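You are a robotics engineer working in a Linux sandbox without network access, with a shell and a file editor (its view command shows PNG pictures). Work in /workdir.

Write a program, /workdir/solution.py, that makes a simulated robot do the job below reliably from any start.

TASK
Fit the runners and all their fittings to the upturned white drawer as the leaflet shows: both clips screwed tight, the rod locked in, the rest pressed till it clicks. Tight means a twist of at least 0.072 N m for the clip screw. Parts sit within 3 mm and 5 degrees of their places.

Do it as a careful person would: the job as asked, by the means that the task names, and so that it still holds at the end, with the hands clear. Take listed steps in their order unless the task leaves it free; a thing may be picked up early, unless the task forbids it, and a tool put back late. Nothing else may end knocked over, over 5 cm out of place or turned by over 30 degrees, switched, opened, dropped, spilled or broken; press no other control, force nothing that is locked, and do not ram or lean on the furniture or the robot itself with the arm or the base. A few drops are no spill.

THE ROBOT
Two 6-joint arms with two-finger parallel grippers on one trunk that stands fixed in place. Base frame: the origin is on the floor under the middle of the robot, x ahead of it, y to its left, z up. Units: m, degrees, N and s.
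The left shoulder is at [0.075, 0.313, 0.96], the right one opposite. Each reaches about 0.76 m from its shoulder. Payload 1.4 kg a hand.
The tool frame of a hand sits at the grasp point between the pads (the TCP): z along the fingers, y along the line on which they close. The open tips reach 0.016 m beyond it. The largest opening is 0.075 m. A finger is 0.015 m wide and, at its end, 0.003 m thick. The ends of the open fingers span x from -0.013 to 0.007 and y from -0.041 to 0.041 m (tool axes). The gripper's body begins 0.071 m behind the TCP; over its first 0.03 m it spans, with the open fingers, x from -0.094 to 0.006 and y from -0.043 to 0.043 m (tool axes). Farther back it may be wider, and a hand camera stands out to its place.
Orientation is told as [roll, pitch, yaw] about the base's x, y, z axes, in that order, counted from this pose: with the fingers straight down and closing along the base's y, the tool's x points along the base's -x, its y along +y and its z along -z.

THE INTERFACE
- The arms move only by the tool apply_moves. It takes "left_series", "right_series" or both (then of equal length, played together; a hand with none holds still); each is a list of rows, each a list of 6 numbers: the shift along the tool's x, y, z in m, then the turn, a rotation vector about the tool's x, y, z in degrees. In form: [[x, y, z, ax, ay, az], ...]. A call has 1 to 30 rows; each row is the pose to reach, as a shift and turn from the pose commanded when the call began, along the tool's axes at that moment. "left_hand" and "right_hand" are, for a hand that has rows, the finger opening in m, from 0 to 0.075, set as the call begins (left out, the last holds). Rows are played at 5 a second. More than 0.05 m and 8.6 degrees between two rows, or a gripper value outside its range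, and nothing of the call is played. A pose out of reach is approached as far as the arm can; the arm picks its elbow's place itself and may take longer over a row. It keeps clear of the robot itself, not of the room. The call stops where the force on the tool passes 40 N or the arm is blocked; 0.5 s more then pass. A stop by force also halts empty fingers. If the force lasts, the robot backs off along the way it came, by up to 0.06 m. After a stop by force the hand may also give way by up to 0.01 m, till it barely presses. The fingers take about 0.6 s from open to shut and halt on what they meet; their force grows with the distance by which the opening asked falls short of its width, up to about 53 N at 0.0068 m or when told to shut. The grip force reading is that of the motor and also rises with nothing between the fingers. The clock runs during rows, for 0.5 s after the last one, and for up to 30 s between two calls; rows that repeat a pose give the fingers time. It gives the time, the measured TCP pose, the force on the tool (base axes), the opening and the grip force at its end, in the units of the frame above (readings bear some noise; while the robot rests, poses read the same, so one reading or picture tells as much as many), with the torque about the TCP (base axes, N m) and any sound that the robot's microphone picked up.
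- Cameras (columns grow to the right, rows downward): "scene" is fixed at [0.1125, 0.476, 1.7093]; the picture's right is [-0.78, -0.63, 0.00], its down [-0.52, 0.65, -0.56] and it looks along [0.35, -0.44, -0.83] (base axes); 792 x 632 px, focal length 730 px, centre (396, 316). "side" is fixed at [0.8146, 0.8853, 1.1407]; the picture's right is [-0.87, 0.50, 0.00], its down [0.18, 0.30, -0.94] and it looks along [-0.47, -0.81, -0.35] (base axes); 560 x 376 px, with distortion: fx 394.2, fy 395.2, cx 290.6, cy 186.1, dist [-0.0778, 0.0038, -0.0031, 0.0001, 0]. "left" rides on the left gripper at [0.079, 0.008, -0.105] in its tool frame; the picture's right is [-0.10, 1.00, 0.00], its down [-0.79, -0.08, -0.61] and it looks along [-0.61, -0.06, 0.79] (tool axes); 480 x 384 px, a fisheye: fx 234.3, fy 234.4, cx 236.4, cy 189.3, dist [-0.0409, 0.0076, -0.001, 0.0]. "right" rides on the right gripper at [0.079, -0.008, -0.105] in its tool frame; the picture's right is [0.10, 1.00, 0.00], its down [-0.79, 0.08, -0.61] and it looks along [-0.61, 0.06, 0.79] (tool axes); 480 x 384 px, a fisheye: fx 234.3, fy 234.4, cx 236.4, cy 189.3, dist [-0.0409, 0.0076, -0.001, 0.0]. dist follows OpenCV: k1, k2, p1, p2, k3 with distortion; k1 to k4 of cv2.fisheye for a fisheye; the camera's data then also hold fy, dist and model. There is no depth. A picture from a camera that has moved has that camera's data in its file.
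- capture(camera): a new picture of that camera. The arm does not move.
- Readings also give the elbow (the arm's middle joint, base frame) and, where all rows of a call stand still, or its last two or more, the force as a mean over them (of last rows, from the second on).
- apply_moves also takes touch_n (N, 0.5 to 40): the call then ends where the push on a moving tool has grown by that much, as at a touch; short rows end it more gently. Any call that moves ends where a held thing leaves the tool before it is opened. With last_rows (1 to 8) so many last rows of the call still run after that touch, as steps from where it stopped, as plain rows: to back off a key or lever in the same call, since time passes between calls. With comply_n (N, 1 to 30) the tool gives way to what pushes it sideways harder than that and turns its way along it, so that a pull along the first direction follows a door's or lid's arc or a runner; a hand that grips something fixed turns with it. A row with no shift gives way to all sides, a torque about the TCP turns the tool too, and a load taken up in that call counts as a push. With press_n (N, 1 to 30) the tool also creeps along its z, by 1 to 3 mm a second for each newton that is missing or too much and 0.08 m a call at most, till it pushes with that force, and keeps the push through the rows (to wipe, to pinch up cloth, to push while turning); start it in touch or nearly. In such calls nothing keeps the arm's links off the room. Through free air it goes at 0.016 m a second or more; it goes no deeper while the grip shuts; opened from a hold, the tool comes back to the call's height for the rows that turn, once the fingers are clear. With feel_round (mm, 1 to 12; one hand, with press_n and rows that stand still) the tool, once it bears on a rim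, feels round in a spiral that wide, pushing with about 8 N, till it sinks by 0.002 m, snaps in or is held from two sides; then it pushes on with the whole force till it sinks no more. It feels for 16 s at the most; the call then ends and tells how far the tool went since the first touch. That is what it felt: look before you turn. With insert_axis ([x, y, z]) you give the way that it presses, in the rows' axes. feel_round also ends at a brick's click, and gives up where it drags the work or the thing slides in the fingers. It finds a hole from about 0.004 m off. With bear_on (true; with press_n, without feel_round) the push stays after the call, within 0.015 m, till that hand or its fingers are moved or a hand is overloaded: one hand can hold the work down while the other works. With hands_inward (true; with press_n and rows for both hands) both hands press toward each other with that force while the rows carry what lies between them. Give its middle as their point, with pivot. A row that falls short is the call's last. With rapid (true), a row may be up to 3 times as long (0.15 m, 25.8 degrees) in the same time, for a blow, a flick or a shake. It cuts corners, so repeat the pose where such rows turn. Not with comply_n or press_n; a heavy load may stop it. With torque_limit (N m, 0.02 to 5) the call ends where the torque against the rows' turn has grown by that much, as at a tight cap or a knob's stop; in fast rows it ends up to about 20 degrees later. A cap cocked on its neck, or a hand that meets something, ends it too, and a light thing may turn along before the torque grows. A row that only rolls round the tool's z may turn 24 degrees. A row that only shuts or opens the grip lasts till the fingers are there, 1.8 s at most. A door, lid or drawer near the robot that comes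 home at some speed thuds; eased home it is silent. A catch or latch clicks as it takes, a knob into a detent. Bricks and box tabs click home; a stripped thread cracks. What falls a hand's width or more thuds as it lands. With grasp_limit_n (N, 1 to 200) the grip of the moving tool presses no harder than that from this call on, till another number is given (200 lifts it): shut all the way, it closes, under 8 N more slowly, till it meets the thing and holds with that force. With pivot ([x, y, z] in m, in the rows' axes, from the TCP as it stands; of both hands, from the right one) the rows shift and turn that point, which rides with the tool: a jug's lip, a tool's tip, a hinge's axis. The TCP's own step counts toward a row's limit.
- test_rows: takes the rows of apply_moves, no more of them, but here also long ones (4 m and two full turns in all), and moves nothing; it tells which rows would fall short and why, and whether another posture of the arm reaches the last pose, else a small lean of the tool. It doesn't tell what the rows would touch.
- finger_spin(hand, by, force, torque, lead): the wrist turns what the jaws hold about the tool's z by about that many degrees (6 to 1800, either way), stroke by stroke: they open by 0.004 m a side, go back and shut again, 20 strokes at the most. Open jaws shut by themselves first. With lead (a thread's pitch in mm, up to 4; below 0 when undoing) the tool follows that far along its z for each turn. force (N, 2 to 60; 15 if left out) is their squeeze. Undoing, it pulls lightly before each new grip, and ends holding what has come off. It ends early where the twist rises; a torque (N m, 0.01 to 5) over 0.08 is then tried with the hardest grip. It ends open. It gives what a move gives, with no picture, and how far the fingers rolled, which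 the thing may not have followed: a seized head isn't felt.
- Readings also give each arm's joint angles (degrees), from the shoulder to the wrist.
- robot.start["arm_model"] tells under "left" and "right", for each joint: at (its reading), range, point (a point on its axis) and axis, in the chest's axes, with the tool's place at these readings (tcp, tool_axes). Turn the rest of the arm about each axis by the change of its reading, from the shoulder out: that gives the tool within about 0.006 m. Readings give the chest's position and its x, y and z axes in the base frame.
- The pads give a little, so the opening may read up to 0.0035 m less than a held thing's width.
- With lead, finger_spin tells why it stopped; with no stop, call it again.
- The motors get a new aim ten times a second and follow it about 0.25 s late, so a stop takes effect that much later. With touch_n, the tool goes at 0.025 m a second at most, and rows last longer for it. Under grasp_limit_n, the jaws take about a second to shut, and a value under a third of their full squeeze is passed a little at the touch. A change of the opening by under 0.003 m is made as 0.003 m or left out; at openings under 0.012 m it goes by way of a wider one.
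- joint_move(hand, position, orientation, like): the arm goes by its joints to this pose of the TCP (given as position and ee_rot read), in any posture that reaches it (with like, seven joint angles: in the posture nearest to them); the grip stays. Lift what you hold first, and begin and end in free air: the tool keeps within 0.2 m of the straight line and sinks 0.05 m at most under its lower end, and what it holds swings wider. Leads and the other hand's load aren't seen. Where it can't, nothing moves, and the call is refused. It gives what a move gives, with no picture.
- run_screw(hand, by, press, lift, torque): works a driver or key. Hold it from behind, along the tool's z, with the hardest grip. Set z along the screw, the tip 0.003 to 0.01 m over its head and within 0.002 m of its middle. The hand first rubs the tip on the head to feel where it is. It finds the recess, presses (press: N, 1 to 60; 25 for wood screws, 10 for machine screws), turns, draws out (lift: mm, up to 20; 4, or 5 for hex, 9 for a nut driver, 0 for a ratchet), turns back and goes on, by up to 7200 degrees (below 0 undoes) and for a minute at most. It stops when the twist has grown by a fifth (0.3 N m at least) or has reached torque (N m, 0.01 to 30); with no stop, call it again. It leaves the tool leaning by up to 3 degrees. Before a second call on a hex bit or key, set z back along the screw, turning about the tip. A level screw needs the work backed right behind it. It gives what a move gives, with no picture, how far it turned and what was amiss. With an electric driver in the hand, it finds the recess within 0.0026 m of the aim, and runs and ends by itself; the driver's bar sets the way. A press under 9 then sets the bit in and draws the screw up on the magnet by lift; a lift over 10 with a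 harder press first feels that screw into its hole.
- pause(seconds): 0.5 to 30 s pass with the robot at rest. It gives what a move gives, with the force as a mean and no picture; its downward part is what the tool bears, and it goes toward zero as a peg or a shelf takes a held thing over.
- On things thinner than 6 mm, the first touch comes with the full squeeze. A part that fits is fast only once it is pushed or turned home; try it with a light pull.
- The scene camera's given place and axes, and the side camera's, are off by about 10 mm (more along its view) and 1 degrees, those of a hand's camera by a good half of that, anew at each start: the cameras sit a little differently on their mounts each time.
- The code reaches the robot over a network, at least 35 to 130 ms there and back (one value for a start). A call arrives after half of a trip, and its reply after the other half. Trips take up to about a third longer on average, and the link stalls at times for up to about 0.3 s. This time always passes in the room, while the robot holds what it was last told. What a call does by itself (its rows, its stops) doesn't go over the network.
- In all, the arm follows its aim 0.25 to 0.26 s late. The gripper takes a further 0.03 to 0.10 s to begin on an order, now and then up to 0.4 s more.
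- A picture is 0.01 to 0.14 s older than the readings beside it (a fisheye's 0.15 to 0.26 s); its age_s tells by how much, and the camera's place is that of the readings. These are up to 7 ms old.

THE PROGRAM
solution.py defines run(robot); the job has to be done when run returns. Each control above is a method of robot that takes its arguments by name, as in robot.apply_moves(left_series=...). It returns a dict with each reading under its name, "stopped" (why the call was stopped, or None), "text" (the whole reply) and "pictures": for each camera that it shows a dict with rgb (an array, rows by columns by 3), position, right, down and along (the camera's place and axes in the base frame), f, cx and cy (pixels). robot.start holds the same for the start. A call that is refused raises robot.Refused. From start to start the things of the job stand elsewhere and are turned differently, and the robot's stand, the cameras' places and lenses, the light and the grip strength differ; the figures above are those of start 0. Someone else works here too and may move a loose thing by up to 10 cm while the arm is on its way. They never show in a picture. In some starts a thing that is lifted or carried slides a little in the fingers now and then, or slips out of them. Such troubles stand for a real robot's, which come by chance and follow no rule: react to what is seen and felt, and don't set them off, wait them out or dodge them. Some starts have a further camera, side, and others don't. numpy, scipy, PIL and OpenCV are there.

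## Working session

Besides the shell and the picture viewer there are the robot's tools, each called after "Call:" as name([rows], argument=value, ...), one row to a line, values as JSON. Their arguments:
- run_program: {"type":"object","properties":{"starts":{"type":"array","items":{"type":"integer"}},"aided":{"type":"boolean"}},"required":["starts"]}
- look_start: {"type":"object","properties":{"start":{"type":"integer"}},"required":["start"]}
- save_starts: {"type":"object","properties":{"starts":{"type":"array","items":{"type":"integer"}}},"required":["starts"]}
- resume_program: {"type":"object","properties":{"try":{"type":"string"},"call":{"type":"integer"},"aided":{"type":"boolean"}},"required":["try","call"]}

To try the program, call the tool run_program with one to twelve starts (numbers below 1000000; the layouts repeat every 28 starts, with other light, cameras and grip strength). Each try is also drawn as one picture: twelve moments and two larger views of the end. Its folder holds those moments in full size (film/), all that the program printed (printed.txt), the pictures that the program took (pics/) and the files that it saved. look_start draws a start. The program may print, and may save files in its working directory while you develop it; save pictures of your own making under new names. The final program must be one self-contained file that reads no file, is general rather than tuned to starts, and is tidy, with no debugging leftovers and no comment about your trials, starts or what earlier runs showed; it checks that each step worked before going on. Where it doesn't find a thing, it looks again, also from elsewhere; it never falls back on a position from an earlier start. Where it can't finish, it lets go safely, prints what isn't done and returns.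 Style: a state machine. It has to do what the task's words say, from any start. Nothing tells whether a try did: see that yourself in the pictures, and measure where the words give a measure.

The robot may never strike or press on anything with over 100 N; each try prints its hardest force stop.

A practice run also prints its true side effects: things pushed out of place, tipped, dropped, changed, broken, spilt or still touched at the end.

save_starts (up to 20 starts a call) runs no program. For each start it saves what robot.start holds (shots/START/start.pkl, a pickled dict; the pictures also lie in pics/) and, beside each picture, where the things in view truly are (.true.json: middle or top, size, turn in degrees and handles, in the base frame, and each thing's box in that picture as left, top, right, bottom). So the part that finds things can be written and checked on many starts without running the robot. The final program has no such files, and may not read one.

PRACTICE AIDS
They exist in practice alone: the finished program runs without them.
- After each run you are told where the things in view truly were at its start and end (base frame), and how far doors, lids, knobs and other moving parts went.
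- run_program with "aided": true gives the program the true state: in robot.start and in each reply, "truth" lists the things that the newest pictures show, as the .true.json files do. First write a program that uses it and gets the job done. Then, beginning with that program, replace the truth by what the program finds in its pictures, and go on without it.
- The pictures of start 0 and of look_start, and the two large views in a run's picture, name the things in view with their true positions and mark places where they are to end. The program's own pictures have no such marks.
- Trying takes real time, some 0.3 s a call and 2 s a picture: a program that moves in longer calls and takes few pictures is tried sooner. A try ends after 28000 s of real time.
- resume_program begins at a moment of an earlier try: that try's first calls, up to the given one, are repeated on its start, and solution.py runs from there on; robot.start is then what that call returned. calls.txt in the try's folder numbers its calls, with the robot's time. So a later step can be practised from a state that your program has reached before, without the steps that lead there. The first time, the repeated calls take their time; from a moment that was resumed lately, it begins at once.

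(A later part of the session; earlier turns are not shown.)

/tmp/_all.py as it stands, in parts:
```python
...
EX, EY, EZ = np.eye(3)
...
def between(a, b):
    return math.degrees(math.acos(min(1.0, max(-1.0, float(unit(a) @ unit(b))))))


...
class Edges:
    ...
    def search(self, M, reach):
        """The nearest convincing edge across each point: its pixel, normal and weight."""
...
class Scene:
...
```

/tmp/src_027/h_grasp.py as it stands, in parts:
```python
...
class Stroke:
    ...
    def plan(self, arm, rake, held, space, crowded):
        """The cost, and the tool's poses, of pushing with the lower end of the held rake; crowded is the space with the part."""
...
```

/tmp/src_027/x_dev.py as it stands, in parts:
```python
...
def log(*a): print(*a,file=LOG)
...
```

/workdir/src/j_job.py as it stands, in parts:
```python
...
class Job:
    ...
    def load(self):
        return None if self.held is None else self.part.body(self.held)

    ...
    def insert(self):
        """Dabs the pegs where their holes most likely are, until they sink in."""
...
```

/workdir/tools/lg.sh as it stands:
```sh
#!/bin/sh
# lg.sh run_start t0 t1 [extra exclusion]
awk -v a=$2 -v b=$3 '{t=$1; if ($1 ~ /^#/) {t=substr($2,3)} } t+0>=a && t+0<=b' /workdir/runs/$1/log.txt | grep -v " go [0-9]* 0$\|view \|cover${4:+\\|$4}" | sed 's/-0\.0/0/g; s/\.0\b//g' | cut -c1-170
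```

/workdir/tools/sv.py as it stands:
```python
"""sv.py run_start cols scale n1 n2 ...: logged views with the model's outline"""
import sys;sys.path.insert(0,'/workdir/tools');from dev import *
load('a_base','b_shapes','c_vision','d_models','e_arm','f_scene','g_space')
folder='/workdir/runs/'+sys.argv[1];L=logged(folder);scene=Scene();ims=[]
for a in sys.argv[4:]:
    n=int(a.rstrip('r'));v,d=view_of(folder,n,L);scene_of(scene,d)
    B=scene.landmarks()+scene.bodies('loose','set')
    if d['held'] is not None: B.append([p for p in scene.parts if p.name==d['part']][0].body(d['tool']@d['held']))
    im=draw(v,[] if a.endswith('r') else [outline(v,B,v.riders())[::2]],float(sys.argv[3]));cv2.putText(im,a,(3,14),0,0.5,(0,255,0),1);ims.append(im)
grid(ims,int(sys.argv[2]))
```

```bash
cd /workdir && sh tools/lg.sh 033_start393 2426 2560 | cut -c1-150 | head -40; echo; sh tools/lg.sh 033_start393 2640 2840 | cut -c1-150 | tail -36; export OMP_NUM_THREADS=1; python tools/sv.py 033_start393 2 1.3 229 230 231 232
```

```text
 2426 check 0.66 [0.3 -0.1 0 0 0 0.2] (snap) TRUE([98.5 114.5 115] -93 0)
 2426 == rod slot 0 #1158 [0 395 36] tilt 0
 2426 take L 0.1/1.1 w8 o22 lean30c cz0 tip [2.8 0 -4.5] c [0 1 0] 
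 2430 hover 0.33 0.93 [2.2 -0.1 0.1 0 -0.1 0] tilt 0/9 ERR[-0.8 -0.9 0.1]
 2438 reach 2 [-2.2 -0.1 0.4] [-1.4 -0.1 -0.8] [0 -0.5 4.2 0.4 -0.5 0.4]
 2439 shut 0.0066 0.00827 54.1
 2439 held 0.21 0.21 50 [0.3 -0.1 -0.1 0 -0.2 0] tilt 0/10 ERR[-1.1 -0.3 0]
 2442 leave (True lean33c cz0.3 [99 0 119] tilt 15)
 2446 held 0.52 0.52 53 [-0.1 -0.2 -0.1 0.1 -0.3 0.2] tilt 16/4 ERR[-0.6 1.2 2.9]
 2453 dab [0 0 0] [3.5 -5 19.7 -0.9 -0.9 -0.1] TRUE([104.3 -5.4 136] -93 4)
 2458 anchor [2.5 -0.7 2.3 -0.2 -0.5 -0.1]
 2460 anchor [-1.8 0 -1.3 0.2 0.4 0.3]
 2462 anchor [0.9 -1.3 2.1 -0.3 -0.2 0]
 2462 held 0.45 0.45 52 [0.1 -0.1 0.1 0 -0.1 0.1] tilt 16/4 ERR[-0.2 1 2.9]
 2469 dab [0 0 0] [0.8 -2.3 18.8 -0.6 -0.2 0.2] TRUE([101.1 -2.6 136] -93 3)
 2475 anchor [1.5 0.9 -3.3 0.4 0.2 0.1]
 2477 anchor [-2.8 1.2 -4.6 0.2 0.5 -0.2]
 2479 anchor [1.2 -1.7 7.4 -0.9 -0.8 0.1]
 2481 anchor [-4.2 1.2 -6.9 0.6 1 -0.2]
 2483 anchor [-0.1 -0.9 3.5 -0.3 -0.6 0.2]
 2485 anchor [-0.9 -0.5 -1.6 0.2 0.2 0]
 2485 held 0.51 0.51 52 [0.6 -0.1 0.4 0 0.4 0.1] tilt 15/3 ERR[-0.7 1.3 1.6]
 2492 dab [0 0 0] [-1 -2.5 15.5 -1 1.3 -0.2] TRUE([98.2 -3.8 133] -94 3)
 2499 dab [0.3 0.9 0] [-2.1 -0.6 12.9 -0.8 0.8 -0.1] TRUE([98.1 -1.8 130] -94 5)
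 2506 dab [1.1 1.1 0] [-1.2 0.5 12.8 -0.5 1.1 0.2] TRUE([98 -0.8 130] -94 5)
 2514 dab [1.8 0.9 0] [-0.6 0.3 12.9 -0.5 0.8 0.4] TRUE([98.1 -1.8 130] -94 5)
 2514 held 0.44 0.44 51 [0.3 0 0.2 0 -0.4 0] tilt 14/5 ERR[-0.8 1.8 1.4]
 2521 dab [2.1 0.6 0] [-3.7 0.5 13.1 -0.5 0.7 0] TRUE([97 -0.9 130] -94 5)
 2527 anchor [6.3 -1.9 5 -0.5 -0.7 -0.1]
 2529 anchor [-2.8 2.7 -5.9 0.6 0.7 0.1]
 2531 anchor [-0.2 0.3 8.3 -0.5 -0.8 0]
 2533 anchor [1.1 -1.8 -3.2 0.3 0.3 -0.2]
 2535 anchor [-1.2 -0.2 -2 0.1 0.4 -0.1]
 2535 held 0.55 0.55 53 [-0.4 0 -0.3 0 -1.1 0] tilt 14/5 ERR[-1 3.2 2.3]
 2542 dab [0.2 -0.2 0] [-1.6 -1.2 15.5 -0.1 0.5 0.3] TRUE([99.1 -2.7 133] -93 3)
 2547 dab [0.9 0.1 0] [-1.2 -1.1 15.6 0 0.2 0.5] TRUE([99.1 -1.7 132] -93 3)
 2552 dab [1.4 0.4 0] [-1.6 -1.7 14.5 -0.1 0.4 0.7] TRUE([99.1 -2.7 131] -93 4)
 2552 held 0.56 0.56 55 [-0.2 0 -0.1 0 -0.6 0] tilt 15/4 ERR[-1.2 2 3.2]
 2558 dab [2.3 0.9 0] [-0.4 -0.9 15.3 -0.2 0.5 0.6] TRUE([99.1 -1.7 132] -93 4)

 2698 held 0.49 0.49 60 [0.1 0 0.1 0 -0.2 0] tilt 16/8 ERR[-0.6 3.1 3.5]
 2701 leave (False lean25c cz0 [-90 300 27.7] tilt 0)
 2705 held 0.35 0.35 62 [0 0.1 0 -0.1 0 -0.2] tilt 1/24 ERR[0.2 2.3 4.3]
 2717 laid [-86.4 299.2 31.8] TRUE([-84.8 296.9 28] -93 34)
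 2724 sighting ((rod 0.42)) 0.28 tilt 0/34 ERR[-1.3 -0.2 -0.8]
 2728 sighting ((rod 0.61)) 0.5 tilt 1/34 ERR[1 0.1 -0.4]
 2728 == rod loose 1 #1291 [-83.7 297.1 27.6] tilt 1
 2728 take L 0.1/1 w8 o22 lean29c cz0 tip [2.8 0 -4.5] c [0 1 0] 
 2736 hover 0.43 0.92 [-0.3 0.3 0 -0.6 0 0.2] tilt 0/34 ERR[0.8 0.4 -0.4]
 2754 reach 6 [-1.4 1.4 0.6] [-2.8 -1.1 -0.3] [0.2 -0.3 3.4 0.9 -0.7 0.6]
 2760 anchor [1.3 0.6 0.1 0.1 0.4 0]
 2762 anchor [0.8 0.1 1.1 0 -0.1 -0.1]
 2764 anchor [-0.7 -1.2 -0.5 0 0.2 0.1]
 2764 == rod lost 2 #1306 [-84 297.4 27.6] tilt 0
 2772 sighting ((rod 0.65)) 0.48 tilt 0/34 ERR[0.6 0.6 0.2]
 2772 spot [-84.4 298.7 25] -1 rod
 2772 == rod loose 3 #1312 [-84.1 297.6 28.2] tilt 0
 2772 take L 0.1/1.4 w8 o22 lean10c cz0 tip [1.7 0 -6.8] c [0 1 0] 
 2778 hover 0.43 0.9 [0.5 -0.7 -0.4 0.2 0.1 -0.4] tilt 0/34 ERR[1.1 -0.1 -0.2]
 2785 reach 1 [0.6 1.9 -1.7] [-0.3 0.8 0.4] [0.5 0.3 3.2 0.4 -0.8 1]
 2787 shut 0.0066 0.007948 53.8
 2787 held 0.4 0.4 76 [0 0.1 0 0.1 -0.1 0.3] tilt 0/34 ERR[1.4 -0.1 -0.3]
 2790 leave (True lean31c cz0.5 [99 0 119] tilt 30)
 2798 held 0.67 0.67 77 [0 0 0 0 -0.4 0] tilt 30/64 ERR[0 0.5 -0.6]
 2804 dab [0 0 0] [1.2 -6.2 16.7 -1.6 -0.7 0] TRUE([101.3 -4.6 136] 87 64)
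 2809 anchor [-2.6 2.9 -0.6 0 -0.3 0]
 2811 anchor [3.6 -3.9 8 -1 -0.6 -0.1]
 2813 anchor [-0.3 -0.4 -2 0.5 0.2 0]
 2815 anchor [-0.6 0.5 -4.2 0.6 0.4 0]
 2815 held 0.72 0.72 76 [0 -0.1 0 0 -0.3 0] tilt 30/63 ERR[1.7 -0.6 0.8]
 2824 dab [0 0 0] [-0.4 -0.3 0 0.5 -0.3 0] TRUE([98.8 2.3 119] 87 61)
 2831 push 6 [0.2 1.3 -0.8 0.2 -0.5 -0.1] [-2.4 3 3.2] () TRUE([98.9 1.3 119] 87 62)
 2834 held 0.52 0.52 79 [0 -0.1 0 0 -0.7 0.1] tilt 31/61 ERR[0.2 0.4 -0.4]
 2838 check 0.57 [0.3 0.3 -0.2 -0.2 0 0.1] () TRUE([98.9 1.3 119] 87 81)
 2838 == right lock slot 0 #1340 [105 -330 19.8] tilt 0
 2838 take R 0.3/0.6 w28 o42 lean0f cz0 tip [0 -1 2] c [1 0 0] 
```

View /workdir/v/a.png

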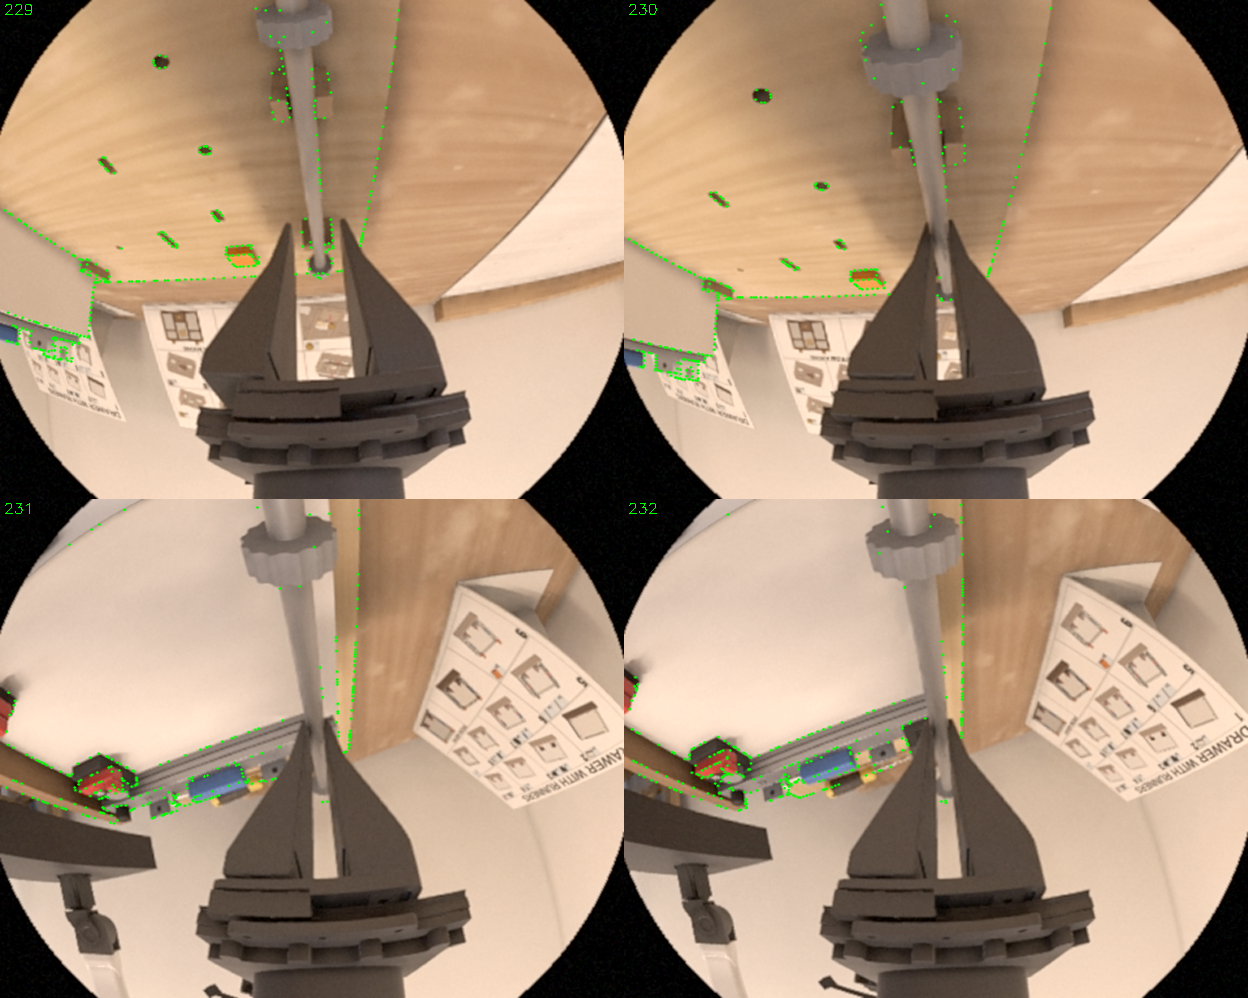

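```bash
cd /workdir && sh tools/lg.sh 033_start395 2820 2990 | cut -c1-170 | head -70
```

```text
 2820 check 0.8 [0.6 0 -0.5 -0.6 1.1 -0.4] (snap) 
 2820 == left lock slot 0 #1336 [105 330 19.8] tilt 0
 2820 take L 0.5/0.9 w22 o36 lean20c cz0 tip [2.3 0 4.3] c [0 1 0] 
 2826 hover 0.53 0.83 [0.3 -0.6 0.2 0.2 0.2 -0.1] tilt 0/0 ERR[1.9 -2 0]
 2840 reach 5 [2.2 -2.6 1.9] [0.4 -0.1 0.5] [1 1.2 -0.1 -0.4 0.8 0.7]
 2841 shut 0.0207 0.022 50.8
 2841 held 0.39 0.39 70 [0 0 0 -0.1 1.6 0.1] tilt 2/1 ERR[1.9 -1.7 0]
 2844 leave (True lean21c cz0 [99 114 129] tilt 0)
 2847 held 0.52 0.52 68 [-0.1 -0.1 -0.3 -0.1 1.2 0.1] tilt 1/2 ERR[0.6 -1.9 -0.1]
 2853 dab [0 0 0] [0.8 -1.2 5.1 -0.3 -0.3 -0.1] TRUE([99.4 115.8 136] -84 3)
 2860 dab [-0.5 0.4 0] [-2.2 1.2 1.1 -0.4 -0.3 -0.1] TRUE([97.7 119 132] -84 3)
 2863 push 17 [-3.4 2.7 -2.6 0.4 0.7 -0.1] [-4.9 4 12.2] () TRUE([97.7 119 131] -84 2)
 2866 push 22 [-4.2 2.3 -3.6 0.6 0.9 -0.3] [-2.8 2.6 16.8] () TRUE([97.7 119 131] -84 2)
 2869 push 27 [-5.1 4.4 -6.9 0.9 1.6 -0.3] [2.3 -2.3 24.4] () TRUE([97.7 119 131] -84 2)
 2872 push 31 [-6.4 4.9 -11 1.1 1.8 -0.2] [0.7 0.5 24.7] () TRUE([97.8 120 131] -84 1)
 2874 held 0.63 0.63 66 [0 0.1 0.1 0 -0.4 0.1] tilt 0/1 ERR[0.5 -0.8 0.2]
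 2879 check 0.32 [0 -0.1 -0.3 -0.2 1 0.5] () TRUE([97.7 119 131] -84 0)
 2879 == left lock set 1 #1364 [99 114 131.8] tilt 0
 2879 take L 0.7/1.1 w22 o36 lean20c cz0 tip [2.3 0 4.3] c [0 1 0] 
 2880 hover 0.26 0.66 [-0.4 -0.3 -0.3 0 0 0.2] tilt 0/0 ERR[0.9 -5.2 0.5]
 2889 reach 3 [2.2 -1.1 8.4] [2.2 -3.2 7.1] [1 1.2 -0.1 -0.4 0.8 0.7]
 2896 anchor [-2.1 0.7 2.9 -0.2 -0.2 -0.1]
 2898 anchor [3.2 -1 3.2 -0.4 -0.3 0]
 2900 anchor [1.2 -1 2.8 -0.4 -0.3 0.1]
 2900 == left lock set 2 #1375 [98.6 113.7 131.5] tilt 0
 2900 take L 0.8/1.3 w28 o42 lean20c cz0 tip [0 -1.1 4.3] c [-1 0 0] 
 2903 hover 0.32 0.06 [0.4 0.1 -0.2 -0.1 0.1 -0.1] tilt 0/0 ERR[1.3 -5.1 0.2]
 2903 == left lock lost 3 #1377 [98.6 113.7 131.5] tilt 0
 2920 sighting ((left lock 0)) 0 False
 2920 spot [119.2 180.6 25] 0.2 None
 2926 sighting ((left lock 0.42)) 0.06 tilt 89/0 ERR[10.4 8.7 -22.1]
 2990 sighting ((left lock 0)) 0 False
 2990 spot [254.3 28.7 7] -0.3 None
```

```bash
cd /workdir && sh tools/lg.sh 033_start405 1210 1890 "anchor\|reach\|pull" | cut -c1-150 | head -120
```

```text
 1210 sighting ((left lock 0.8)) 0.17 tilt 1/0 ERR[0.2 -0.2 -0.1]
 1210 spot [320.4 306.4 7] -0.7 left lock
 1210 == left damper loose 6 #612 [289.5 47.1 6.7] tilt 89
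 1210 take NONE
 1210 hook 6 lean60c cz0.8 [24.6 -25.1 5.5]
 1232 hooked [-3.2 -1.5 -0.1] TRUE([277.6 51.7 8] 2 90)
 1235 == left damper lost 6 #620 [289.5 47.1 6.7] tilt 89
 1235 go 3 4
 1259 sighting ((left damper 0.76)) 0.15 tilt 90/90 ERR[-0.3 -1.7 -0.5]
 1259 spot [266.4 46.5 7] -1.2 left damper
 1259 == left damper loose 7 #632 [265.7 55.1 7.5] tilt 90
 1259 take R 7.8/23.9 w16 o25 lean35f cz0.4 tip [22.1 -1.8 9.4] c [0.2 -0.4 0.9] ROUGH
 1259 hook 11 lean55c cz0.5 [21.8 -22.6 6]
 1285 hooked [1.1 -3.8 -0.7] TRUE([235.1 70.5 8] 12 90)
 1288 == left damper lost 7 #641 [265.7 55.1 7.5] tilt 90
 1300 sighting ((left damper 0.8)) 0.1 tilt 90/90 ERR[0 -1.9 -0.2]
 1300 spot [230.5 62.7 7] -1.2 left damper
 1300 == left damper loose 8 #648 [229.3 71.2 7.8] tilt 90
 1300 take L 3.9/20 w39 o53 lean40c cz0 tip [-3.2 0.3 9.2] c [-0.7 0 0.8] ROUGH
 1308 hover 0.46 0.85 [0.9 -0.2 0 -0.5 -0.6 0.5] tilt 89/90 ERR[0.7 -2.1 -0.3]
 1334 == left damper lost 9 #662 [230 71 7.7] tilt 89
 1346 sighting ((left damper 0.79)) 0.09 tilt 90/90 ERR[-0.2 -1.3 0]
 1346 spot [230.6 62.6 7] -1.2 left damper
 1346 == left damper loose 10 #669 [229.1 71.8 8] tilt 90
 1346 take R 4.9/21 w17 o26 lean45c cz-0.3 tip [19.2 -2.4 9.2] c [-0.3 0.3 -0.9] ROUGH
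 1346 hook 8 lean40f cz-0.6 [27.5 -41.5 -2.9]
 1367 hooked [1.3 -1.6 3.4] TRUE([214 81.5 8] 153 90)
 1370 == left damper lost 10 #678 [229.1 71.8 8] tilt 90
 1379 sighting ((left damper 0.77)) 0.12 tilt 90/90 ERR[-1.1 0.7 0.1]
 1379 spot [205.7 73.6 7] -1.2 left damper
 1379 == left damper loose 11 #684 [205 83.9 8.1] tilt 90
 1379 take L 4.7/20.8 w33 o48 lean35c cz0 tip [16 0.1 14.3] c [-0.8 0 0.6] ROUGH
 1385 hover 0.55 0.9 [0.7 -1 -0.5 0.2 0.3 0.3] tilt 90/90 ERR[-0.5 -0.2 -0.3]
 1402 shut 0.0163 0.0327 51.1
 1402 held 0.02 0.02 219 [0 0 0.2 0 -0.5 0] tilt 89/88 ERR[16.3 -4.8 -1.3]
 1405 leave (False lean37c cz0 [-107.7 222.8 26] tilt 90)
 1405 go 5 1
 1411 held 0.04 0.04 222 [0.1 0 0.1 0 -0.2 0] tilt 90/89 ERR[1 19.6 -2.3]
 1422 laid [-119.8 227.8 25.6] TRUE([-121 208.1 26] -16 90)
 1429 sighting ((left damper 0.76)) 0.07 tilt 91/90 ERR[2.9 0.4 -0.4]
 1429 == left damper loose 12 #705 [-118.1 208.5 25.6] tilt 91
 1429 take L 1/11.5 w16 o42 lean31c cz0 tip [5.5 -4.1 7.8] c [0 0 -1] 
 1435 hover 0.57 0.87 [-0.2 0.2 -0.5 -0.9 0.2 -0.3] tilt 91/90 ERR[2.7 0.6 -0.8]
 1448 shut 0.0148 0.0157 51
 1448 held 0.54 0.54 107 [-0.5 0 0.1 0.1 -0.4 0.1] tilt 91/91 ERR[3.3 0.3 -0.6]
 1451 leave (False lean66f cz-0.9 [-32 234 30.1] tilt 24)
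 1456 held 0.47 0.47 110 [0.1 0 0.1 -0.1 0.1 -0.3] tilt 25/26 ERR[1.5 -0.9 -0.3]
 1468 laid [-24.8 227.7 30.5] TRUE([-33.4 222.3 26] -172 90)
 1475 sighting ((left damper 0.78)) 0.08 tilt 91/90 ERR[2.7 -0.3 -0.4]
 1475 == left damper loose 13 #725 [-30.7 221.9 25.6] tilt 91
 1475 take L 0.4/11 w16 o42 lean30c cz0 tip [13.9 0.5 7.8] c [0 0 -1] 
 1481 hover 0.59 0.89 [1 -0.7 0.2 -0.1 0.8 -1] tilt 90/90 ERR[3.5 -1.1 -0.3]
 1489 shut 0.0152 0.0157 50.7
 1489 held 0.46 0.46 96 [-0.4 -0.1 0 0.1 -0.4 0.2] tilt 90/90 ERR[3.3 -0.4 0]
 1491 leave (False lean66f cz-0.9 [-32 234 30.1] tilt 24)
 1495 held 0.58 0.58 103 [0.3 0 0.3 0 1.3 -0.1] tilt 26/25 ERR[3.6 -1.2 -0.9]
 1507 laid [-22.8 226.8 29.9] TRUE([-33.6 219.3 26] -167 90)
 1514 sighting ((left damper 0.77)) 0.08 tilt 90/90 ERR[2.4 -0.2 0.1]
 1514 == left damper loose 14 #742 [-31.2 219.1 26.1] tilt 90
 1514 take L 0.3/10.9 w16 o42 lean29c cz0 tip [13.9 2.9 7.8] c [0 0 -1] 
 1520 hover 0.63 0.9 [0.3 -0.6 -0.9 0.7 1.2 -0.7] tilt 90/90 ERR[2.6 -0.9 -1.1]
 1533 shut 0.0152 0.0157 51.3
 1533 held 0.32 0.46 85 [-2.4 0 0.7 0.1 -0.4 0.2] tilt 90/90 ERR[2.3 0 -0.6]
 1536 leave (False lean66f cz-0.9 [-32 234 30.1] tilt 24)
 1540 held 0.49 0.49 87 [-0.1 0.1 -0.1 0 0 -0.2] tilt 25/25 ERR[2.1 -0.8 -0.7]
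 1551 laid [-22.8 228.1 30.1] TRUE([-32.7 218.2 26] 170 90)
 1559 sighting ((left damper 0.79)) 0.11 tilt 91/90 ERR[2.2 -0.4 -0.5]
 1559 == left damper loose 15 #762 [-30.6 217.8 25.5] tilt 91
 1559 take L 0.5/11.1 w16 o42 lean31c cz0 tip [5.5 -4.1 7.8] c [0 0 -1] 
 1564 hover 0.63 0.88 [0.5 0 -0.4 0 -0.4 -0.4] tilt 91/90 ERR[2.6 -0.4 -0.9]
 1574 shut 0.0148 0.0157 51.2
 1574 held 0.49 0.49 103 [0 -0.1 0.2 0.1 1.3 -0.1] tilt 91/90 ERR[1.4 0.5 -1.3]
 1576 leave (False lean66f cz-0.9 [-32.1 234 30.3] tilt 24)
 1580 held 0.65 0.65 99 [-1.3 -0.1 -1 0.1 1.6 0] tilt 25/25 ERR[2.5 -0.4 0]
 1592 laid [-17.2 228.4 30.9] TRUE([-26.4 221.6 26] 162 90)
 1599 sighting ((left damper 0.73)) 0.14 tilt 91/90 ERR[2.4 -0.1 -0.4]
 1599 == left damper loose 16 #780 [-24 221.5 25.6] tilt 91
 1599 take L 0.4/11 w16 o42 lean31c cz0 tip [13.9 0.5 7.8] c [0 0 -1] 
 1606 hover 0.63 0.86 [0.3 -0.2 -0.3 0.3 0 0] tilt 91/90 ERR[2.7 -0.4 -0.8]
 1618 shut 0.0152 0.0157 50.8
 1618 held 0.24 0.24 86 [0 0 0.1 0.1 0.2 0.1] tilt 91/91 ERR[-0.9 1.4 -0.9]
 1621 leave (False lean66f cz-0.9 [-32 234 30.1] tilt 24)
 1625 held 0.19 0.49 80 [-4 0.2 0.5 0 2.8 0] tilt 26/25 ERR[2.1 0 -0.4]
 1636 laid [-19.7 226.2 30.3] TRUE([-29.7 217.9 26] 168 90)
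 1644 sighting ((left damper 0.72)) 0.17 tilt 91/90 ERR[1.7 0.4 -0.4]
 1644 == left damper loose 17 #799 [-28.1 218.3 25.6] tilt 91
 1644 take L 2.8/13.4 w16 o30 lean51c cz0 tip [13 -2.9 7.8] c [0 0 -1] 
 1652 hover 0.72 0.83 [0.3 -0.5 -0.3 -0.1 -0.5 0.3] tilt 91/90 ERR[2.1 -0.1 -0.6]
 1669 shut 0.0148 0.0157 51
 1669 held 0.3 0.59 51 [-0.4 -0.1 -0.1 0.1 4 0.1] tilt 90/90 ERR[2.5 0.2 -1]
 1672 leave (False lean66f cz-0.9 [-30.9 234.8 33.7] tilt 24)
 1678 held 0.65 0.65 45 [-0.1 0 -0.1 0 -0.2 0.1] tilt 25/25 ERR[1.3 -1.5 -0.2]
 1689 laid [-25.4 224.3 33] TRUE([-39.5 220.8 26] 140 90)
 1696 sighting ((left damper 0.77)) 0.14 tilt 92/90 ERR[2.6 0.2 -0.4]
 1696 == left damper loose 18 #821 [-37 221 25.6] tilt 92
 1696 take L 1.5/12.1 w16 o30 lean51c cz0 tip [13 -2.9 7.8] c [0 0 -1] 
 1704 hover 0.74 0.86 [0.1 -0.9 0.3 0.9 2.3 -0.4] tilt 90/90 ERR[2.6 -0.7 -0.3]
 1714 shut 0.0148 0.0157 51.1
 1714 held 0.63 0.63 57 [-0.1 -0.2 0 0.1 0 0] tilt 90/90 ERR[3.1 -0.4 -0.2]
 1716 leave (False lean66f cz-0.9 [-30.7 234.8 33.1] tilt 24)
 1721 held 0.76 0.76 51 [0 -0.1 0 0 0.3 -0.1] tilt 25/25 ERR[2.6 -1.5 -0.4]
 1732 laid [-23 223.9 33] TRUE([-35.4 222.5 26] -162 90)
 1740 sighting ((left damper 0.75)) 0.15 tilt 92/90 ERR[2.4 0.3 -0.4]
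 1740 == left damper loose 19 #839 [-32.9 222.8 25.6] tilt 92
 1740 take L 2.9/11 w52 o66 lean52c cz0 tip [0 -5.3 8.8] c [1 0 0] 
 1747 hover 0.69 0.85 [1.8 0.9 -0.6 0.3 0.3 -1.5] tilt 92/90 ERR[4 1.2 -1.1]
 1754 shut 0.0511 0.052 50.8
 1754 held 0.45 0.71 151 [-0.6 -0.1 -0.2 -0.3 6.2 1.1] tilt 86/90 ERR[3.1 0.2 -0.1]
 1757 leave (False lean34f cz0 [-88.8 302 24] tilt 0)
 1757 go 5 18
 1762 held 0.67 0.67 174 [0 0 0.1 0 -0.6 0] tilt 1/4 ERR[2.2 0.3 -0.7]
 1773 laid [-92.3 292.4 28.6] TRUE([-108.7 300.4 26] -172 90)
 1778 sighting ((left damper 0.76)) 0.17 tilt 90/90 ERR[3.2 -0.3 -0.3]
 1778 == left damper loose 20 #855 [-105.4 300.1 25.7] tilt 90
 1778 take L 1.2/10 w22 o36 lean49c cz0 tip [3.6 -0.6 4.8] c [0 0 1] 
 1783 hover 0.63 0.39 [0 0.3 0.6 0.4 -0.6 0] tilt 90/90 ERR[3.2 0.1 0.1]
 1783 == left damper lost 21 #857 [-105.4 300.1 25.7] tilt 90
 1794 sighting ((left damper 0.79)) 0.14 tilt 91/90 ERR[3.2 -0.2 -0.3]
 1794 spot [-101.3 309.4 25] -1.2 left damper
 1794 == left damper loose 22 #863 [-105.5 300.1 25.7] tilt 91
```

```bash
cd /workdir && export OMP_NUM_THREADS=1 && cat > tools/lays.py <<'EOF'
import sys,re,glob,collections
S=collections.defaultdict(list)
for f in sorted(glob.glob('/workdir/runs/03[13]_start*/log.txt'))+sorted(glob.glob('/workdir/runs/03[4-9]_start*/log.txt')):
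    part=None;plan=None;rough=''
    for l in open(f):
        m=re.search(r'== (?:left |right )?(\w+) ',l)
        if m: part=m[1]
        if ' take ' in l: rough='R' if 'ROUGH' in l else ''
        m=re.search(r'leave \(False (\S+) cz(\S+) \[.*\] tilt (\d+)',l)
        if m: plan=(m[1],m[2],int(m[3]))
        m=re.search(r'laid .*TRUE\(\[.*\] (\S+) (\S+)\)',l)
        if m and plan: S[part].append((plan[2],int(float(m[2])),plan[0][4:]+rough));plan=None
for k,L in S.items():
    print(k,' '.join(f'{a}>{b}({c})' for a,b,c in sorted(L)))
sys.path.insert(0,'/workdir/tools');from dev import *
load('a_base','b_shapes','c_vision','d_models','e_arm','f_scene')
for p in Scene().parts:
    if p.hand=='left': print(p.name,[(round(between(d,-EZ)),d.round(2).tolist(),round(m)) for d,m in p.rests])
EOF
python tools/lays.py
```

```text
buffer 0>0(20f) 90>91(0f) 90>91(10c) 90>91(10cR) 90>91(10f) 90>91(15f) 90>91(15f) 90>91(15f) 90>91(15f) 90>91(19f) 90>91(1f) 90>91(20c) 90>91(29f) 90>91(39cR) 90>91(39cR) 90>91(39cR) 90>91(45c) 90>91(6cR) 90>91(6fR) 96>91(41f) 96>91(54c) 180>180(0f) 180>180(30c)
bearing 36>33(13fR) 36>33(35f) 36>33(53c) 36>33(54c) 41>37(41fR) 90>90(0f) 90>90(1f) 90>90(30c) 90>90(39c) 90>90(39c) 90>90(40cR) 90>90(51cR) 90>90(9c)
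wheel 41>38(18f) 41>38(19c) 41>38(19f) 41>38(1f) 41>38(21f) 41>38(29f) 41>38(30c) 41>38(31c) 41>38(42c) 41>38(49c) 41>38(51c) 41>38(9f) 41>38(9f) 41>90(31c) 41>90(51c) 53>38(39c) 90>90(18f) 108>90(32f) 108>90(32f) 108>90(32f)
runner 41>22(49f) 78>90(11fR) 78>90(11fR) 79>90(11cR) 79>90(11fR) 90>90(0fR) 90>90(0fR) 90>90(0fR) 90>90(0fR) 90>90(0fR) 90>90(0fR) 90>90(10fR) 90>90(10fR) 90>90(14cR) 90>90(14cR) 90>90(1fR) 90>90(24cR) 90>90(9fR) 90>90(9fR) 162>171(73c)
rod 0>11(29c) 0>34(25c) 180>18(23c)
lever 0>0(30f) 0>0(60c) 3>0(27f) 3>0(67c) 24>90(66f) 90>90(0f) 90>90(13c) 90>90(36cR) 90>90(39c) 90>90(42cR) 90>90(6fR) 90>90(71c) 114>27(36f) 114>90(15f)
damper 0>0(51c) 0>0(61c) 0>90(34f) 3>0(37f) 24>90(66f) 24>90(66f) 24>90(66f) 24>90(66f) 24>90(66f) 24>90(66f) 24>90(66f) 90>90(30c) 90>90(34f) 90>90(35cR) 90>90(37cR) 90>90(40c) 90>90(42cR)
clip 8>8(38c) 8>8(48c)
lock 0>0(5c) 0>0(5c) 0>25(36c)
screw 82>82(28f)Traceback (most recent call last):
  File "/workdir/tools/lays.py", line 17, in <module>
    for p in Scene().parts:
             ~~~~~^^
  File "/tmp/_all.py", line 1149, in __init__
    self.ground = ground_heights(self.table.T, self.feet)
                  ^^^^^^^^^^^^^^
NameError: name 'ground_heights' is not defined
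```

```bash
cd /workdir && sh tools/lg.sh 033_start405 2458 3010 "anchor\|pull" | cut -c1-190 | head -120
```

```text
 2458 check 0.83 [0 -0.1 -1.2 -0.2 0.5 0.1] (snap) 
 2458 == left lock loose 4 #1150 [318.7 305.8 6.9] tilt 1
 2458 take L 1.8/5.8 w22 o36 lean50c cz0 tip [-0.7 0 5.9] c [0 1 0] 
 2466 hover 0.62 0.56 [1.9 -0.2 2.6 0.6 1.3 -1.9] tilt 1/0 ERR[1.4 2.6 2.5]
 2489 reach 6 [-19.7 4.6 -8.2] [-14.5 4.8 -8.8] [1 -1.3 1.2 4.1 0.2 1.4]
 2510 TROUBLE grasp Trouble() (grasp rise)
 2541 == left lock loose 7 #1188 [320.7 305.6 9.5] tilt 1
 2541 take L 2.1/6.3 w28 o42 lean50c cz0 tip [0 13.6 5.9] c [-1 0 0] 
 2541 hook 14 lean45f cz0.7 [54.6 8.7 -4.4]
 2563 reach 6 [-3.9 -5.6 -18] [-9.3 1.1 -16.3] [1 -1.3 1.2 4.1 0.2 1.4]
 2573 hooked [0.7 -3 -3.8] TRUE([296.5 340.1 7] 154 0)
 2577 == left lock lost 7 #1201 [320.7 305.6 9.5] tilt 1
 2577 go 3 4
 2584 sighting ((left lock 0.66)) 0.01 tilt 28/25 ERR[2.8 -1.8 -0.5]
 2590 sighting ((left lock 0.69)) 0.08 tilt 25/25 ERR[2 -2.4 -1.3]
 2590 spot [288.2 349.7 7] -1 left lock
 2590 == left lock loose 8 #1209 [289.7 350.5 6.7] tilt 25
 2590 take L 0.8/1.1 w22 o36 lean45c cz0 tip [6.6 0 4.3] c [0 1 0] 
 2593 hover 0.7 0.69 [0 -0.4 -1 0.7 0.2 1.9] tilt 25/25 ERR[2.1 -2.8 -2.3]
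 2611 reach 6 [-7.7 -1.3 -7] [-2.4 -3 -6.7] [1 -1.3 1.2 4.1 0.2 1.4]
 2621 == left lock lost 9 #1224 [289.7 350.1 5.7] tilt 25
 2634 sighting ((left lock 0.68)) 0.08 tilt 27/25 ERR[2 -2.3 -0.3]
 2634 spot [284.1 349.8 7] -0.8 left lock
 2634 == left lock loose 10 #1230 [289.7 350.7 7.7] tilt 27
 2634 take L 4.2/5.1 w22 o36 lean37c cz0 tip [-2.7 0 3.9] c [0 1 0] 
 2634 hook 14 lean45f cz-0.7 [38.3 -26.5 -2.8]
 2655 reach 5 [1.1 1.3 4.8] [-2.7 -0.1 -1.4] [1 -1.3 1.2 4.1 0.2 1.4]
 2665 hooked [0.1 -3.2 3] TRUE([243.4 351.9 8] 107 25)
 2669 == left lock lost 10 #1241 [289.7 350.7 7.7] tilt 27
 2679 sighting ((left lock 0.69)) 0.03 tilt 28/25 ERR[2.3 -1.8 -0.3]
 2684 sighting ((left lock 0.7)) 0.1 tilt 27/25 ERR[2.4 -1.8 -0.2]
 2684 spot [236.2 355.3 7] -0.7 left lock
 2684 == left lock loose 11 #1249 [236.1 354 7.8] tilt 27
 2684 take L 0.7/1.6 w22 o36 lean37c cz0 tip [-2.7 0 3.9] c [0 1 0] 
 2689 hover 0.47 0.84 [0.5 1 -0.6 -0.1 1.4 1.9] tilt 26/25 ERR[2.9 -0.8 -0.8]
 2694 reach 1 [-1.2 2.1 0.1] [0.6 0.2 0.9] [1.3 -1.3 1.5 4.1 0.5 1.2]
 2696 shut 0.0207 0.022 50.7
 2696 held 0.41 0.41 63 [-0.5 0 0.2 0 1.3 0] tilt 25/24 ERR[3.3 -1.8 -0.6]
 2699 leave (True lean12c cz0 [99 114 129] tilt 0)
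 2702 held 0.65 0.65 63 [-0.1 0.1 0 -0.1 -1.2 0.1] tilt 1/1 ERR[2.2 -0.5 -0.5]
 2709 dab [0 0 0] [-5.2 3.2 3.4 0.8 1.5 -0.1] TRUE([91.8 118.6 136] 95 4)
 2726 held 0.43 0.61 52 [-2.8 0.1 -2.4 -0.1 26.4 0.1] tilt 28/3 ERR[3.2 0.6 -2.1]
 2734 dab [0 0 0] [0.1 -1.9 7.7 -0.4 0.1 0] TRUE([95.4 113.3 136] 96 24)
 2736 held 0.61 0.61 51 [0.1 0 0 0 -0.4 0] tilt 1/25 ERR[3.6 -1 3.1]
 2743 dab [0 0 0] [1.1 0.5 7.8 0 -0.3 0.2] TRUE([96.5 115.2 136] 96 24)
 2745 held 0.63 0.63 51 [0.1 0 0 -0.1 -0.1 0.1] tilt 1/24 ERR[3.6 -1.1 3]
 2752 dab [0 0 0] [0.3 -1.5 7.8 -0.5 0 -0.3] TRUE([95.4 113.3 136] 96 24)
 2755 held 0.61 0.61 52 [0 0 0 0 0.4 0] tilt 1/24 ERR[4.1 -0.6 3.1]
 2760 dab [0 0 0] [1.8 -1.7 8.2 0 -0.3 0.1] TRUE([96.3 112.2 136] 96 25)
 2763 held 0.61 0.61 52 [-0.1 0 0 -0.1 0.3 0.1] tilt 0/25 ERR[4.2 -0.6 3.3]
 2770 dab [0 0 0] [-1.1 -2.7 7.3 -0.8 0.2 -0.6] TRUE([93.2 111.5 136] 95 24)
 2770 held 0.52 0.52 56 [-0.1 0 0 -0.1 0.6 0.1] tilt 1/24 ERR[4.5 -0.2 2.6]
 2775 dab [0.4 1 0] [-0.5 -0.2 7.3 -0.6 0.6 -0.2] TRUE([93.5 114.4 136] 96 25)
 2780 dab [1.1 1 0] [-1 -1 7.4 -0.5 0.6 -2.6] TRUE([93.5 114.4 136] 94 25)
 2786 dab [1.6 1.4 0] [0.5 0.9 7.5 0.1 0.1 0.1] TRUE([93.5 115.4 136] 96 25)
 2791 dab [1.9 0.8 0] [1.3 -1.2 8.1 -0.9 0 1.8] TRUE([94.4 113.4 136] 98 25)
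 2793 held 0.61 0.61 52 [0 0 0 0.1 -0.7 0] tilt 2/25 ERR[5.2 -0.5 2.1]
 2800 dab [1.9 0.8 0] [0.4 0.4 7.2 0.2 0.3 -0.3] TRUE([93.5 114.4 136] 96 24)
 2805 dab [2 0.3 0] [2.5 -0.2 7.7 0.2 -0.5 -2.1] TRUE([95.4 113.3 136] 94 25)
 2808 held 0.58 0.58 49 [0.1 0 0 0 -0.9 0.1] tilt 2/25 ERR[5.5 -0.6 2.6]
 2815 dab [2 0.3 0] [3.1 -1.1 7.8 -0.1 -0.7 0] TRUE([96.4 114.2 136] 96 24)
 2817 held 0.66 0.66 48 [0.1 0 0 -0.1 -0.2 0.1] tilt 1/24 ERR[4.9 -0.3 2.8]
 2824 dab [2 0.3 0] [0.3 -0.8 6.8 -0.3 0.5 1.9] TRUE([94.5 114.4 136] 98 23)
 2824 held 0.62 0.62 49 [-0.1 0 -0.1 0 0.2 0] tilt 1/23 ERR[5.4 -0.7 2]
 2827 leave (False lean36c cz0 [-90 300 23] tilt 0)
 2833 held 0.45 0.45 46 [-0.1 0 -0.1 0.1 -0.3 -0.1] tilt 2/22 ERR[2.4 -4.8 2.3]
 2844 laid [-91.3 301.2 27.5] TRUE([-94.2 305.1 26] 6 25)
 2851 sighting ((left lock 0.73)) 0.04 tilt 25/25 ERR[2.8 0.7 0]
 2855 sighting ((left lock 0.66)) 0.02 tilt 26/25 ERR[3.3 0.2 -1.2]
 2858 sighting ((left lock 0.67)) 0.07 tilt 24/25 ERR[2.9 0.3 -0.7]
 2858 == left lock loose 12 #1326 [-91.3 305.4 25.3] tilt 24
 2858 take L 0.4/0.7 w22 o36 lean5f cz0 tip [2.3 0 4.3] c [0 1 0] 
 2862 hover 0.55 0.93 [0 -0.1 -0.1 0 0.5 -1.2] tilt 24/25 ERR[2.9 0.3 -0.8]
 2876 reach 5 [0.3 2.1 4.6] [-0.6 1 1.8] [1.3 -1.3 1.5 4.1 0.5 1.2]
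 2878 shut 0.0207 0.022 51.2
 2878 held 0.4 0.54 73 [1.4 -0.3 -0.5 0 -15 -0.1] tilt 9/24 ERR[3 -1.6 -0.1]
 2880 leave (False lean5c cz0 [-90 300 23] tilt 0)
 2884 held 0.3 0.44 66 [-5.4 0.1 -0.4 -0.1 0 0.1] tilt 1/16 ERR[4.1 2.6 0.6]
 2895 laid [-91 305.5 26.6] TRUE([-96.5 301.3 25] -25 0)
 2901 sighting ((left lock 0.79)) 0.1 tilt 1/0 ERR[2.6 -0.1 -0.3]
 2901 == left lock loose 13 #1347 [-93.9 301.2 24.7] tilt 1
 2901 take L 0.5/0.8 w22 o36 lean19c cz0 tip [2.3 0 4.3] c [0 1 0] 
 2906 hover 0.47 0.31 [-0.1 0.1 -0.3 -0.5 0.2 -1.4] tilt 2/0 ERR[2.6 0 -0.6]
 2906 == left lock lost 14 #1349 [-93.9 301.2 24.7] tilt 1
 2915 sighting ((left lock 0.82)) 0.17 tilt 0/0 ERR[2.6 0.1 -0.4]
 2915 spot [-93.6 301.8 25] -0.9 left lock
 2915 == left lock loose 15 #1355 [-94 301.3 24.6] tilt 0
 2915 take L 0.5/0.8 w22 o36 lean20c cz0 tip [2.3 0 4.3] c [0 1 0] 
 2921 hover 0.42 0.3 [0.3 0.2 0.1 -0.5 0.3 -1.6] tilt 1/0 ERR[2.9 0.3 -0.4]
 2938 reach 6 [0 -0.7 3.8] [-2.7 1.1 1.4] [0.9 -2 1.6 4.3 0.3 1.2]
 2949 == left lock lost 16 #1370 [-94 301.3 24.6] tilt 0
 2958 sighting ((left lock 0.8)) 0.16 tilt 1/0 ERR[2.5 0 -0.3]
 2958 spot [-93.7 301.8 25] -0.9 left lock
 2958 == left lock loose 17 #1376 [-94 301.3 24.7] tilt 1
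 2958 take L 0.5/0.8 w22 o36 lean20c cz0 tip [2.3 0 4.3] c [0 1 0] 
 2962 hover 0.55 0.93 [-0.2 -0.2 -0.6 -0.7 0.2 0.5] tilt 1/0 ERR[2.3 -0.2 -0.9]
 2974 reach 4 [-2.7 1.8 -0.3] [-1.3 0 -0.1] [0.7 -2 2 4.3 -0.1 0.8]
 2976 shut 0.0207 0.022 51.1
 2976 held 0.45 0.6 56 [0.8 -0.2 0.5 -0.1 -15.1 -0.1] tilt 16/1 ERR[3.6 1.3 -1.7]
 2978 leave (False lean5c cz0 [-90 300 23] tilt 0)
 2988 held 0.32 0.46 58 [-7.3 -0.1 -1.8 0.1 -35.2 -0.2] tilt 35/16 ERR[5.5 4.1 1.1]
 2999 laid [-87.7 305.4 26.5] TRUE([-93.6 300 25] 155 0)
 3003 sighting ((left lock 0.8)) 0.12 tilt 1/0 ERR[2.7 0.3 -0.4]
 3003 TIME
 3003 drag left 0.07 lean25f cz0 [-56.1 395 33.5]
```

```bash
cd /workdir && cat > tools/jumps.py <<'EOF'
import sys,re,glob
for f in sorted(glob.glob('/workdir/runs/%s_start*/log.txt'%sys.argv[1])):
    part=None;prev='';view=0;rough=''
    for l in open(f):
        m=re.search(r'== (?:left |right )?(\w+) ',l)
        if m: part=m[1]
        if ' take ' in l: rough='R' if 'ROUGH' in l else ''
        m=re.search(r'view (\d+)',l)
        if m: view=m[1]
        m=re.search(r'held (\S+) (\S+) (\d+) \[(.*?)\] (tilt.*)',l)
        if m and m[1]!=m[2]:
            x=[float(a) for a in m[4].split()]
            print(f.split('/')[3][4:].replace('start',''),view,part,rough,'REST' if 'shut' in prev else '',m[1],m[2],m[3],'d[%.1f %.1f] sw %.0f'%(x[0],x[2],x[4]),m[5].replace('.0 ',' '))
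        if 'view' not in l and '#' not in l[:5]: prev=l
EOF
python tools/jumps.py '03[13]' | sort -k3,3 -s | cut -c1-110
```

```text
364 203 bearing R REST 0.47 0.65 16 d[-1.3 1.9] sw 2 tilt 92/91 ERR[2.7 1.1 -1.1]
371 202 bearing R REST 0.22 0.43 41 d[-1.7 5.0] sw 5 tilt 86/91 ERR[-2.9 1.9 -1.7]
371 203 bearing R  0.28 0.48 53 d[-1.7 -1.0] sw -8 tilt 42/25 ERR[-0.8 -0.4 1.7]
340 87 buffer   0.43 0.67 18 d[1.9 1.4] sw -2 tilt 3/3 ERR[0.1 -0.6 -1.9]
340 96 buffer   0 0.95 17 d[-6.7 -5.4] sw 26 tilt 118/126 ERR[0.7 1.8 -0.2]
366 97 buffer  REST 0.4 0.63 23 d[-2.5 2.8] sw 0 tilt 90/92 ERR[0.7 1.5 -4.8]
369 139 buffer  REST 0.34 0.87 19 d[-1.1 -1.0] sw 2 tilt 88/91 ERR[-1.7 -0.6 0.4]
393 58 buffer   0.13 0.5 30 d[-0.5 0.9] sw -5 tilt 89/90 ERR[-0.3 -1 -0.5]
406 167 buffer  REST 0.42 0.56 18 d[2.1 1.6] sw -50 tilt 141/93 ERR[-1.1 1.7 -5.6]
412 107 buffer  REST 0.43 0.64 27 d[-1.1 1.3] sw -27 tilt 117/92 ERR[-1.1 1 -4.6]
369 157 damper   0.38 0.56 253 d[-1.6 0.1] sw 7 tilt 98/92 ERR[0.6 0.7 0.8]
369 116 damper   0.38 0.52 250 d[-2.5 -0.1] sw 11 tilt 102/93 ERR[-0.2 1.2 -0.3]
395 210 damper R  0.32 0.69 209 d[-4.6 2.6] sw -0 tilt 90/90 ERR[-0.4 2.7 -1.2]
405 191 damper  REST 0.32 0.46 85 d[-2.4 0.7] sw -0 tilt 90/90 ERR[2.3 -0 -0.6]
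405 202 damper   0.19 0.49 80 d[-4.0 0.5] sw 3 tilt 26/25 ERR[2.1 0 -0.4]
405 206 damper  REST 0.3 0.59 51 d[-0.4 -0.1] sw 4 tilt 90/90 ERR[2.5 0.2 -1.0]
405 216 damper  REST 0.45 0.71 151 d[-0.6 -0.2] sw 6 tilt 86/90 ERR[3.1 0.2 -0.1]
405 225 damper  REST 0.35 0.5 65 d[1.8 -3.6] sw 3 tilt 91/90 ERR[2.3 0.5 0.3]
393 87 lever R  0.02 0.52 87 d[-2.0 -6.7] sw 19 tilt 71/89 ERR[-5.1 10.4 2.7]
406 125 lever  REST 0.48 0.65 74 d[-1.3 -0.2] sw -6 tilt 23/27 ERR[-1.1 -0.1 -0.8]
412 55 lever  REST 0.4 0.59 56 d[5.7 9.5] sw 51 tilt 40/90 ERR[-1.2 2 -7.1]
412 56 lever   0.26 0.78 107 d[-8.0 -7.2] sw -48 tilt 48/50 ERR[-1.1 -0.2 -4.3]
352 149 lock   0.35 0.59 64 d[-2.5 -1.3] sw -17 tilt 17
352 150 lock   0.27 0.71 54 d[4.3 2.2] sw 22 tilt 22
371 288 lock  REST 0.44 0.56 69 d[-6.7 -0.8] sw -43 tilt 44
345 333 lock  REST 0.46 0.63 78 d[0.3 -0.7] sw -21 tilt 21
345 334 lock   0.44 0.79 82 d[0.2 -0.4] sw 25 tilt 24
405 301 lock   0.43 0.61 52 d[-2.8 -2.4] sw 26 tilt 28/3 ERR[3.2 0.6 -2.1]
405 317 lock  REST 0.4 0.54 73 d[1.4 -0.5] sw -15 tilt 9/24 ERR[3 -1.6 -0.1]
405 318 lock   0.3 0.44 66 d[-5.4 -0.4] sw -0 tilt 1/16 ERR[4.1 2.6 0.6]
405 330 lock  REST 0.45 0.6 56 d[0.8 0.5] sw -15 tilt 16/1 ERR[3.6 1.3 -1.7]
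405 331 lock   0.32 0.46 58 d[-7.3 -1.8] sw -35 tilt 35/16 ERR[5.5 4.1 1.1]
366 158 rod   0.26 0.55 51 d[-1.7 -1.7] sw 4 tilt 15/4 ERR[-0.1 -1.6 1.8]
371 273 rod   0.35 0.5 71 d[-5.2 1.0] sw 1 tilt 16/6 ERR[0.6 -0.6 -2.0]
371 274 rod   0.35 0.58 49 d[-0.3 -0.5] sw -0 tilt 15/5 ERR[0.3 -1 -0.9]
405 275 rod   0.34 0.55 68 d[0.4 -0.3] sw 6 tilt 16/6 ERR[2.1 0.5 -0.2]
355 70 runner   0.42 0.6 239 d[0.8 3.0] sw 0 tilt 1/1 ERR[0.9 0.2 -1.4]
361 155 runner R  0.16 0.42 179 d[-0.2 -8.1] sw 2 tilt 91/107 ERR[-3.2 -3.2 5.4]
361 184 runner R  0.21 0.46 166 d[0.4 0.0] sw -1 tilt 91/85 ERR[-0.9 -0.8 -0.6]
352 57 wheel  REST 0.26 0.62 30 d[7.6 5.4] sw -1 tilt 89/90 ERR[0.7 -9.2 -3.6]
352 58 wheel   0.06 0.68 58 d[-10.9 -2.5] sw -26 tilt 25/2 ERR[-3.3 -4.3 1.0]
352 67 wheel   0.18 0.42 67 d[2.8 -2.4] sw 26 tilt 26/27 ERR[-0.4 -1.5 0.2]
369 67 wheel  REST 0.47 0.76 32 d[-3.4 -0.7] sw -14 tilt 105/90 ERR[2 -0.8 2.3]
369 141 wheel  REST 0.17 0.43 57 d[-2.3 -0.3] sw -0 tilt 40/40 ERR[1.7 2.6 -0.2]
386 58 wheel  REST 0.32 0.45 45 d[5.6 8.3] sw -28 tilt 62/90 ERR[-0.2 -7.4 -5.7]
386 63 wheel   0.05 0.42 72 d[-4.1 -10.5] sw 26 tilt 27/29 ERR[0.8 2 0.8]
361 70 wheel  REST 0.39 0.61 43 d[4.4 -0.5] sw 22 tilt 19/38 ERR[-2.8 0.4 0.6]
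395 150 wheel  REST 0.35 0.47 29 d[9.3 -0.4] sw 49 tilt 87/38 ERR[1.2 -8.7 3.9]
395 151 wheel   0.11 0.54 48 d[-11.9 2.9] sw -51 tilt 51/50 ERR[0.5 -3.1 -0.2]
406 52 wheel  REST 0.49 0.63 47 d[-1.1 -2.8] sw -20 tilt 21/39 ERR[-2 -0.4 -1.0]
```

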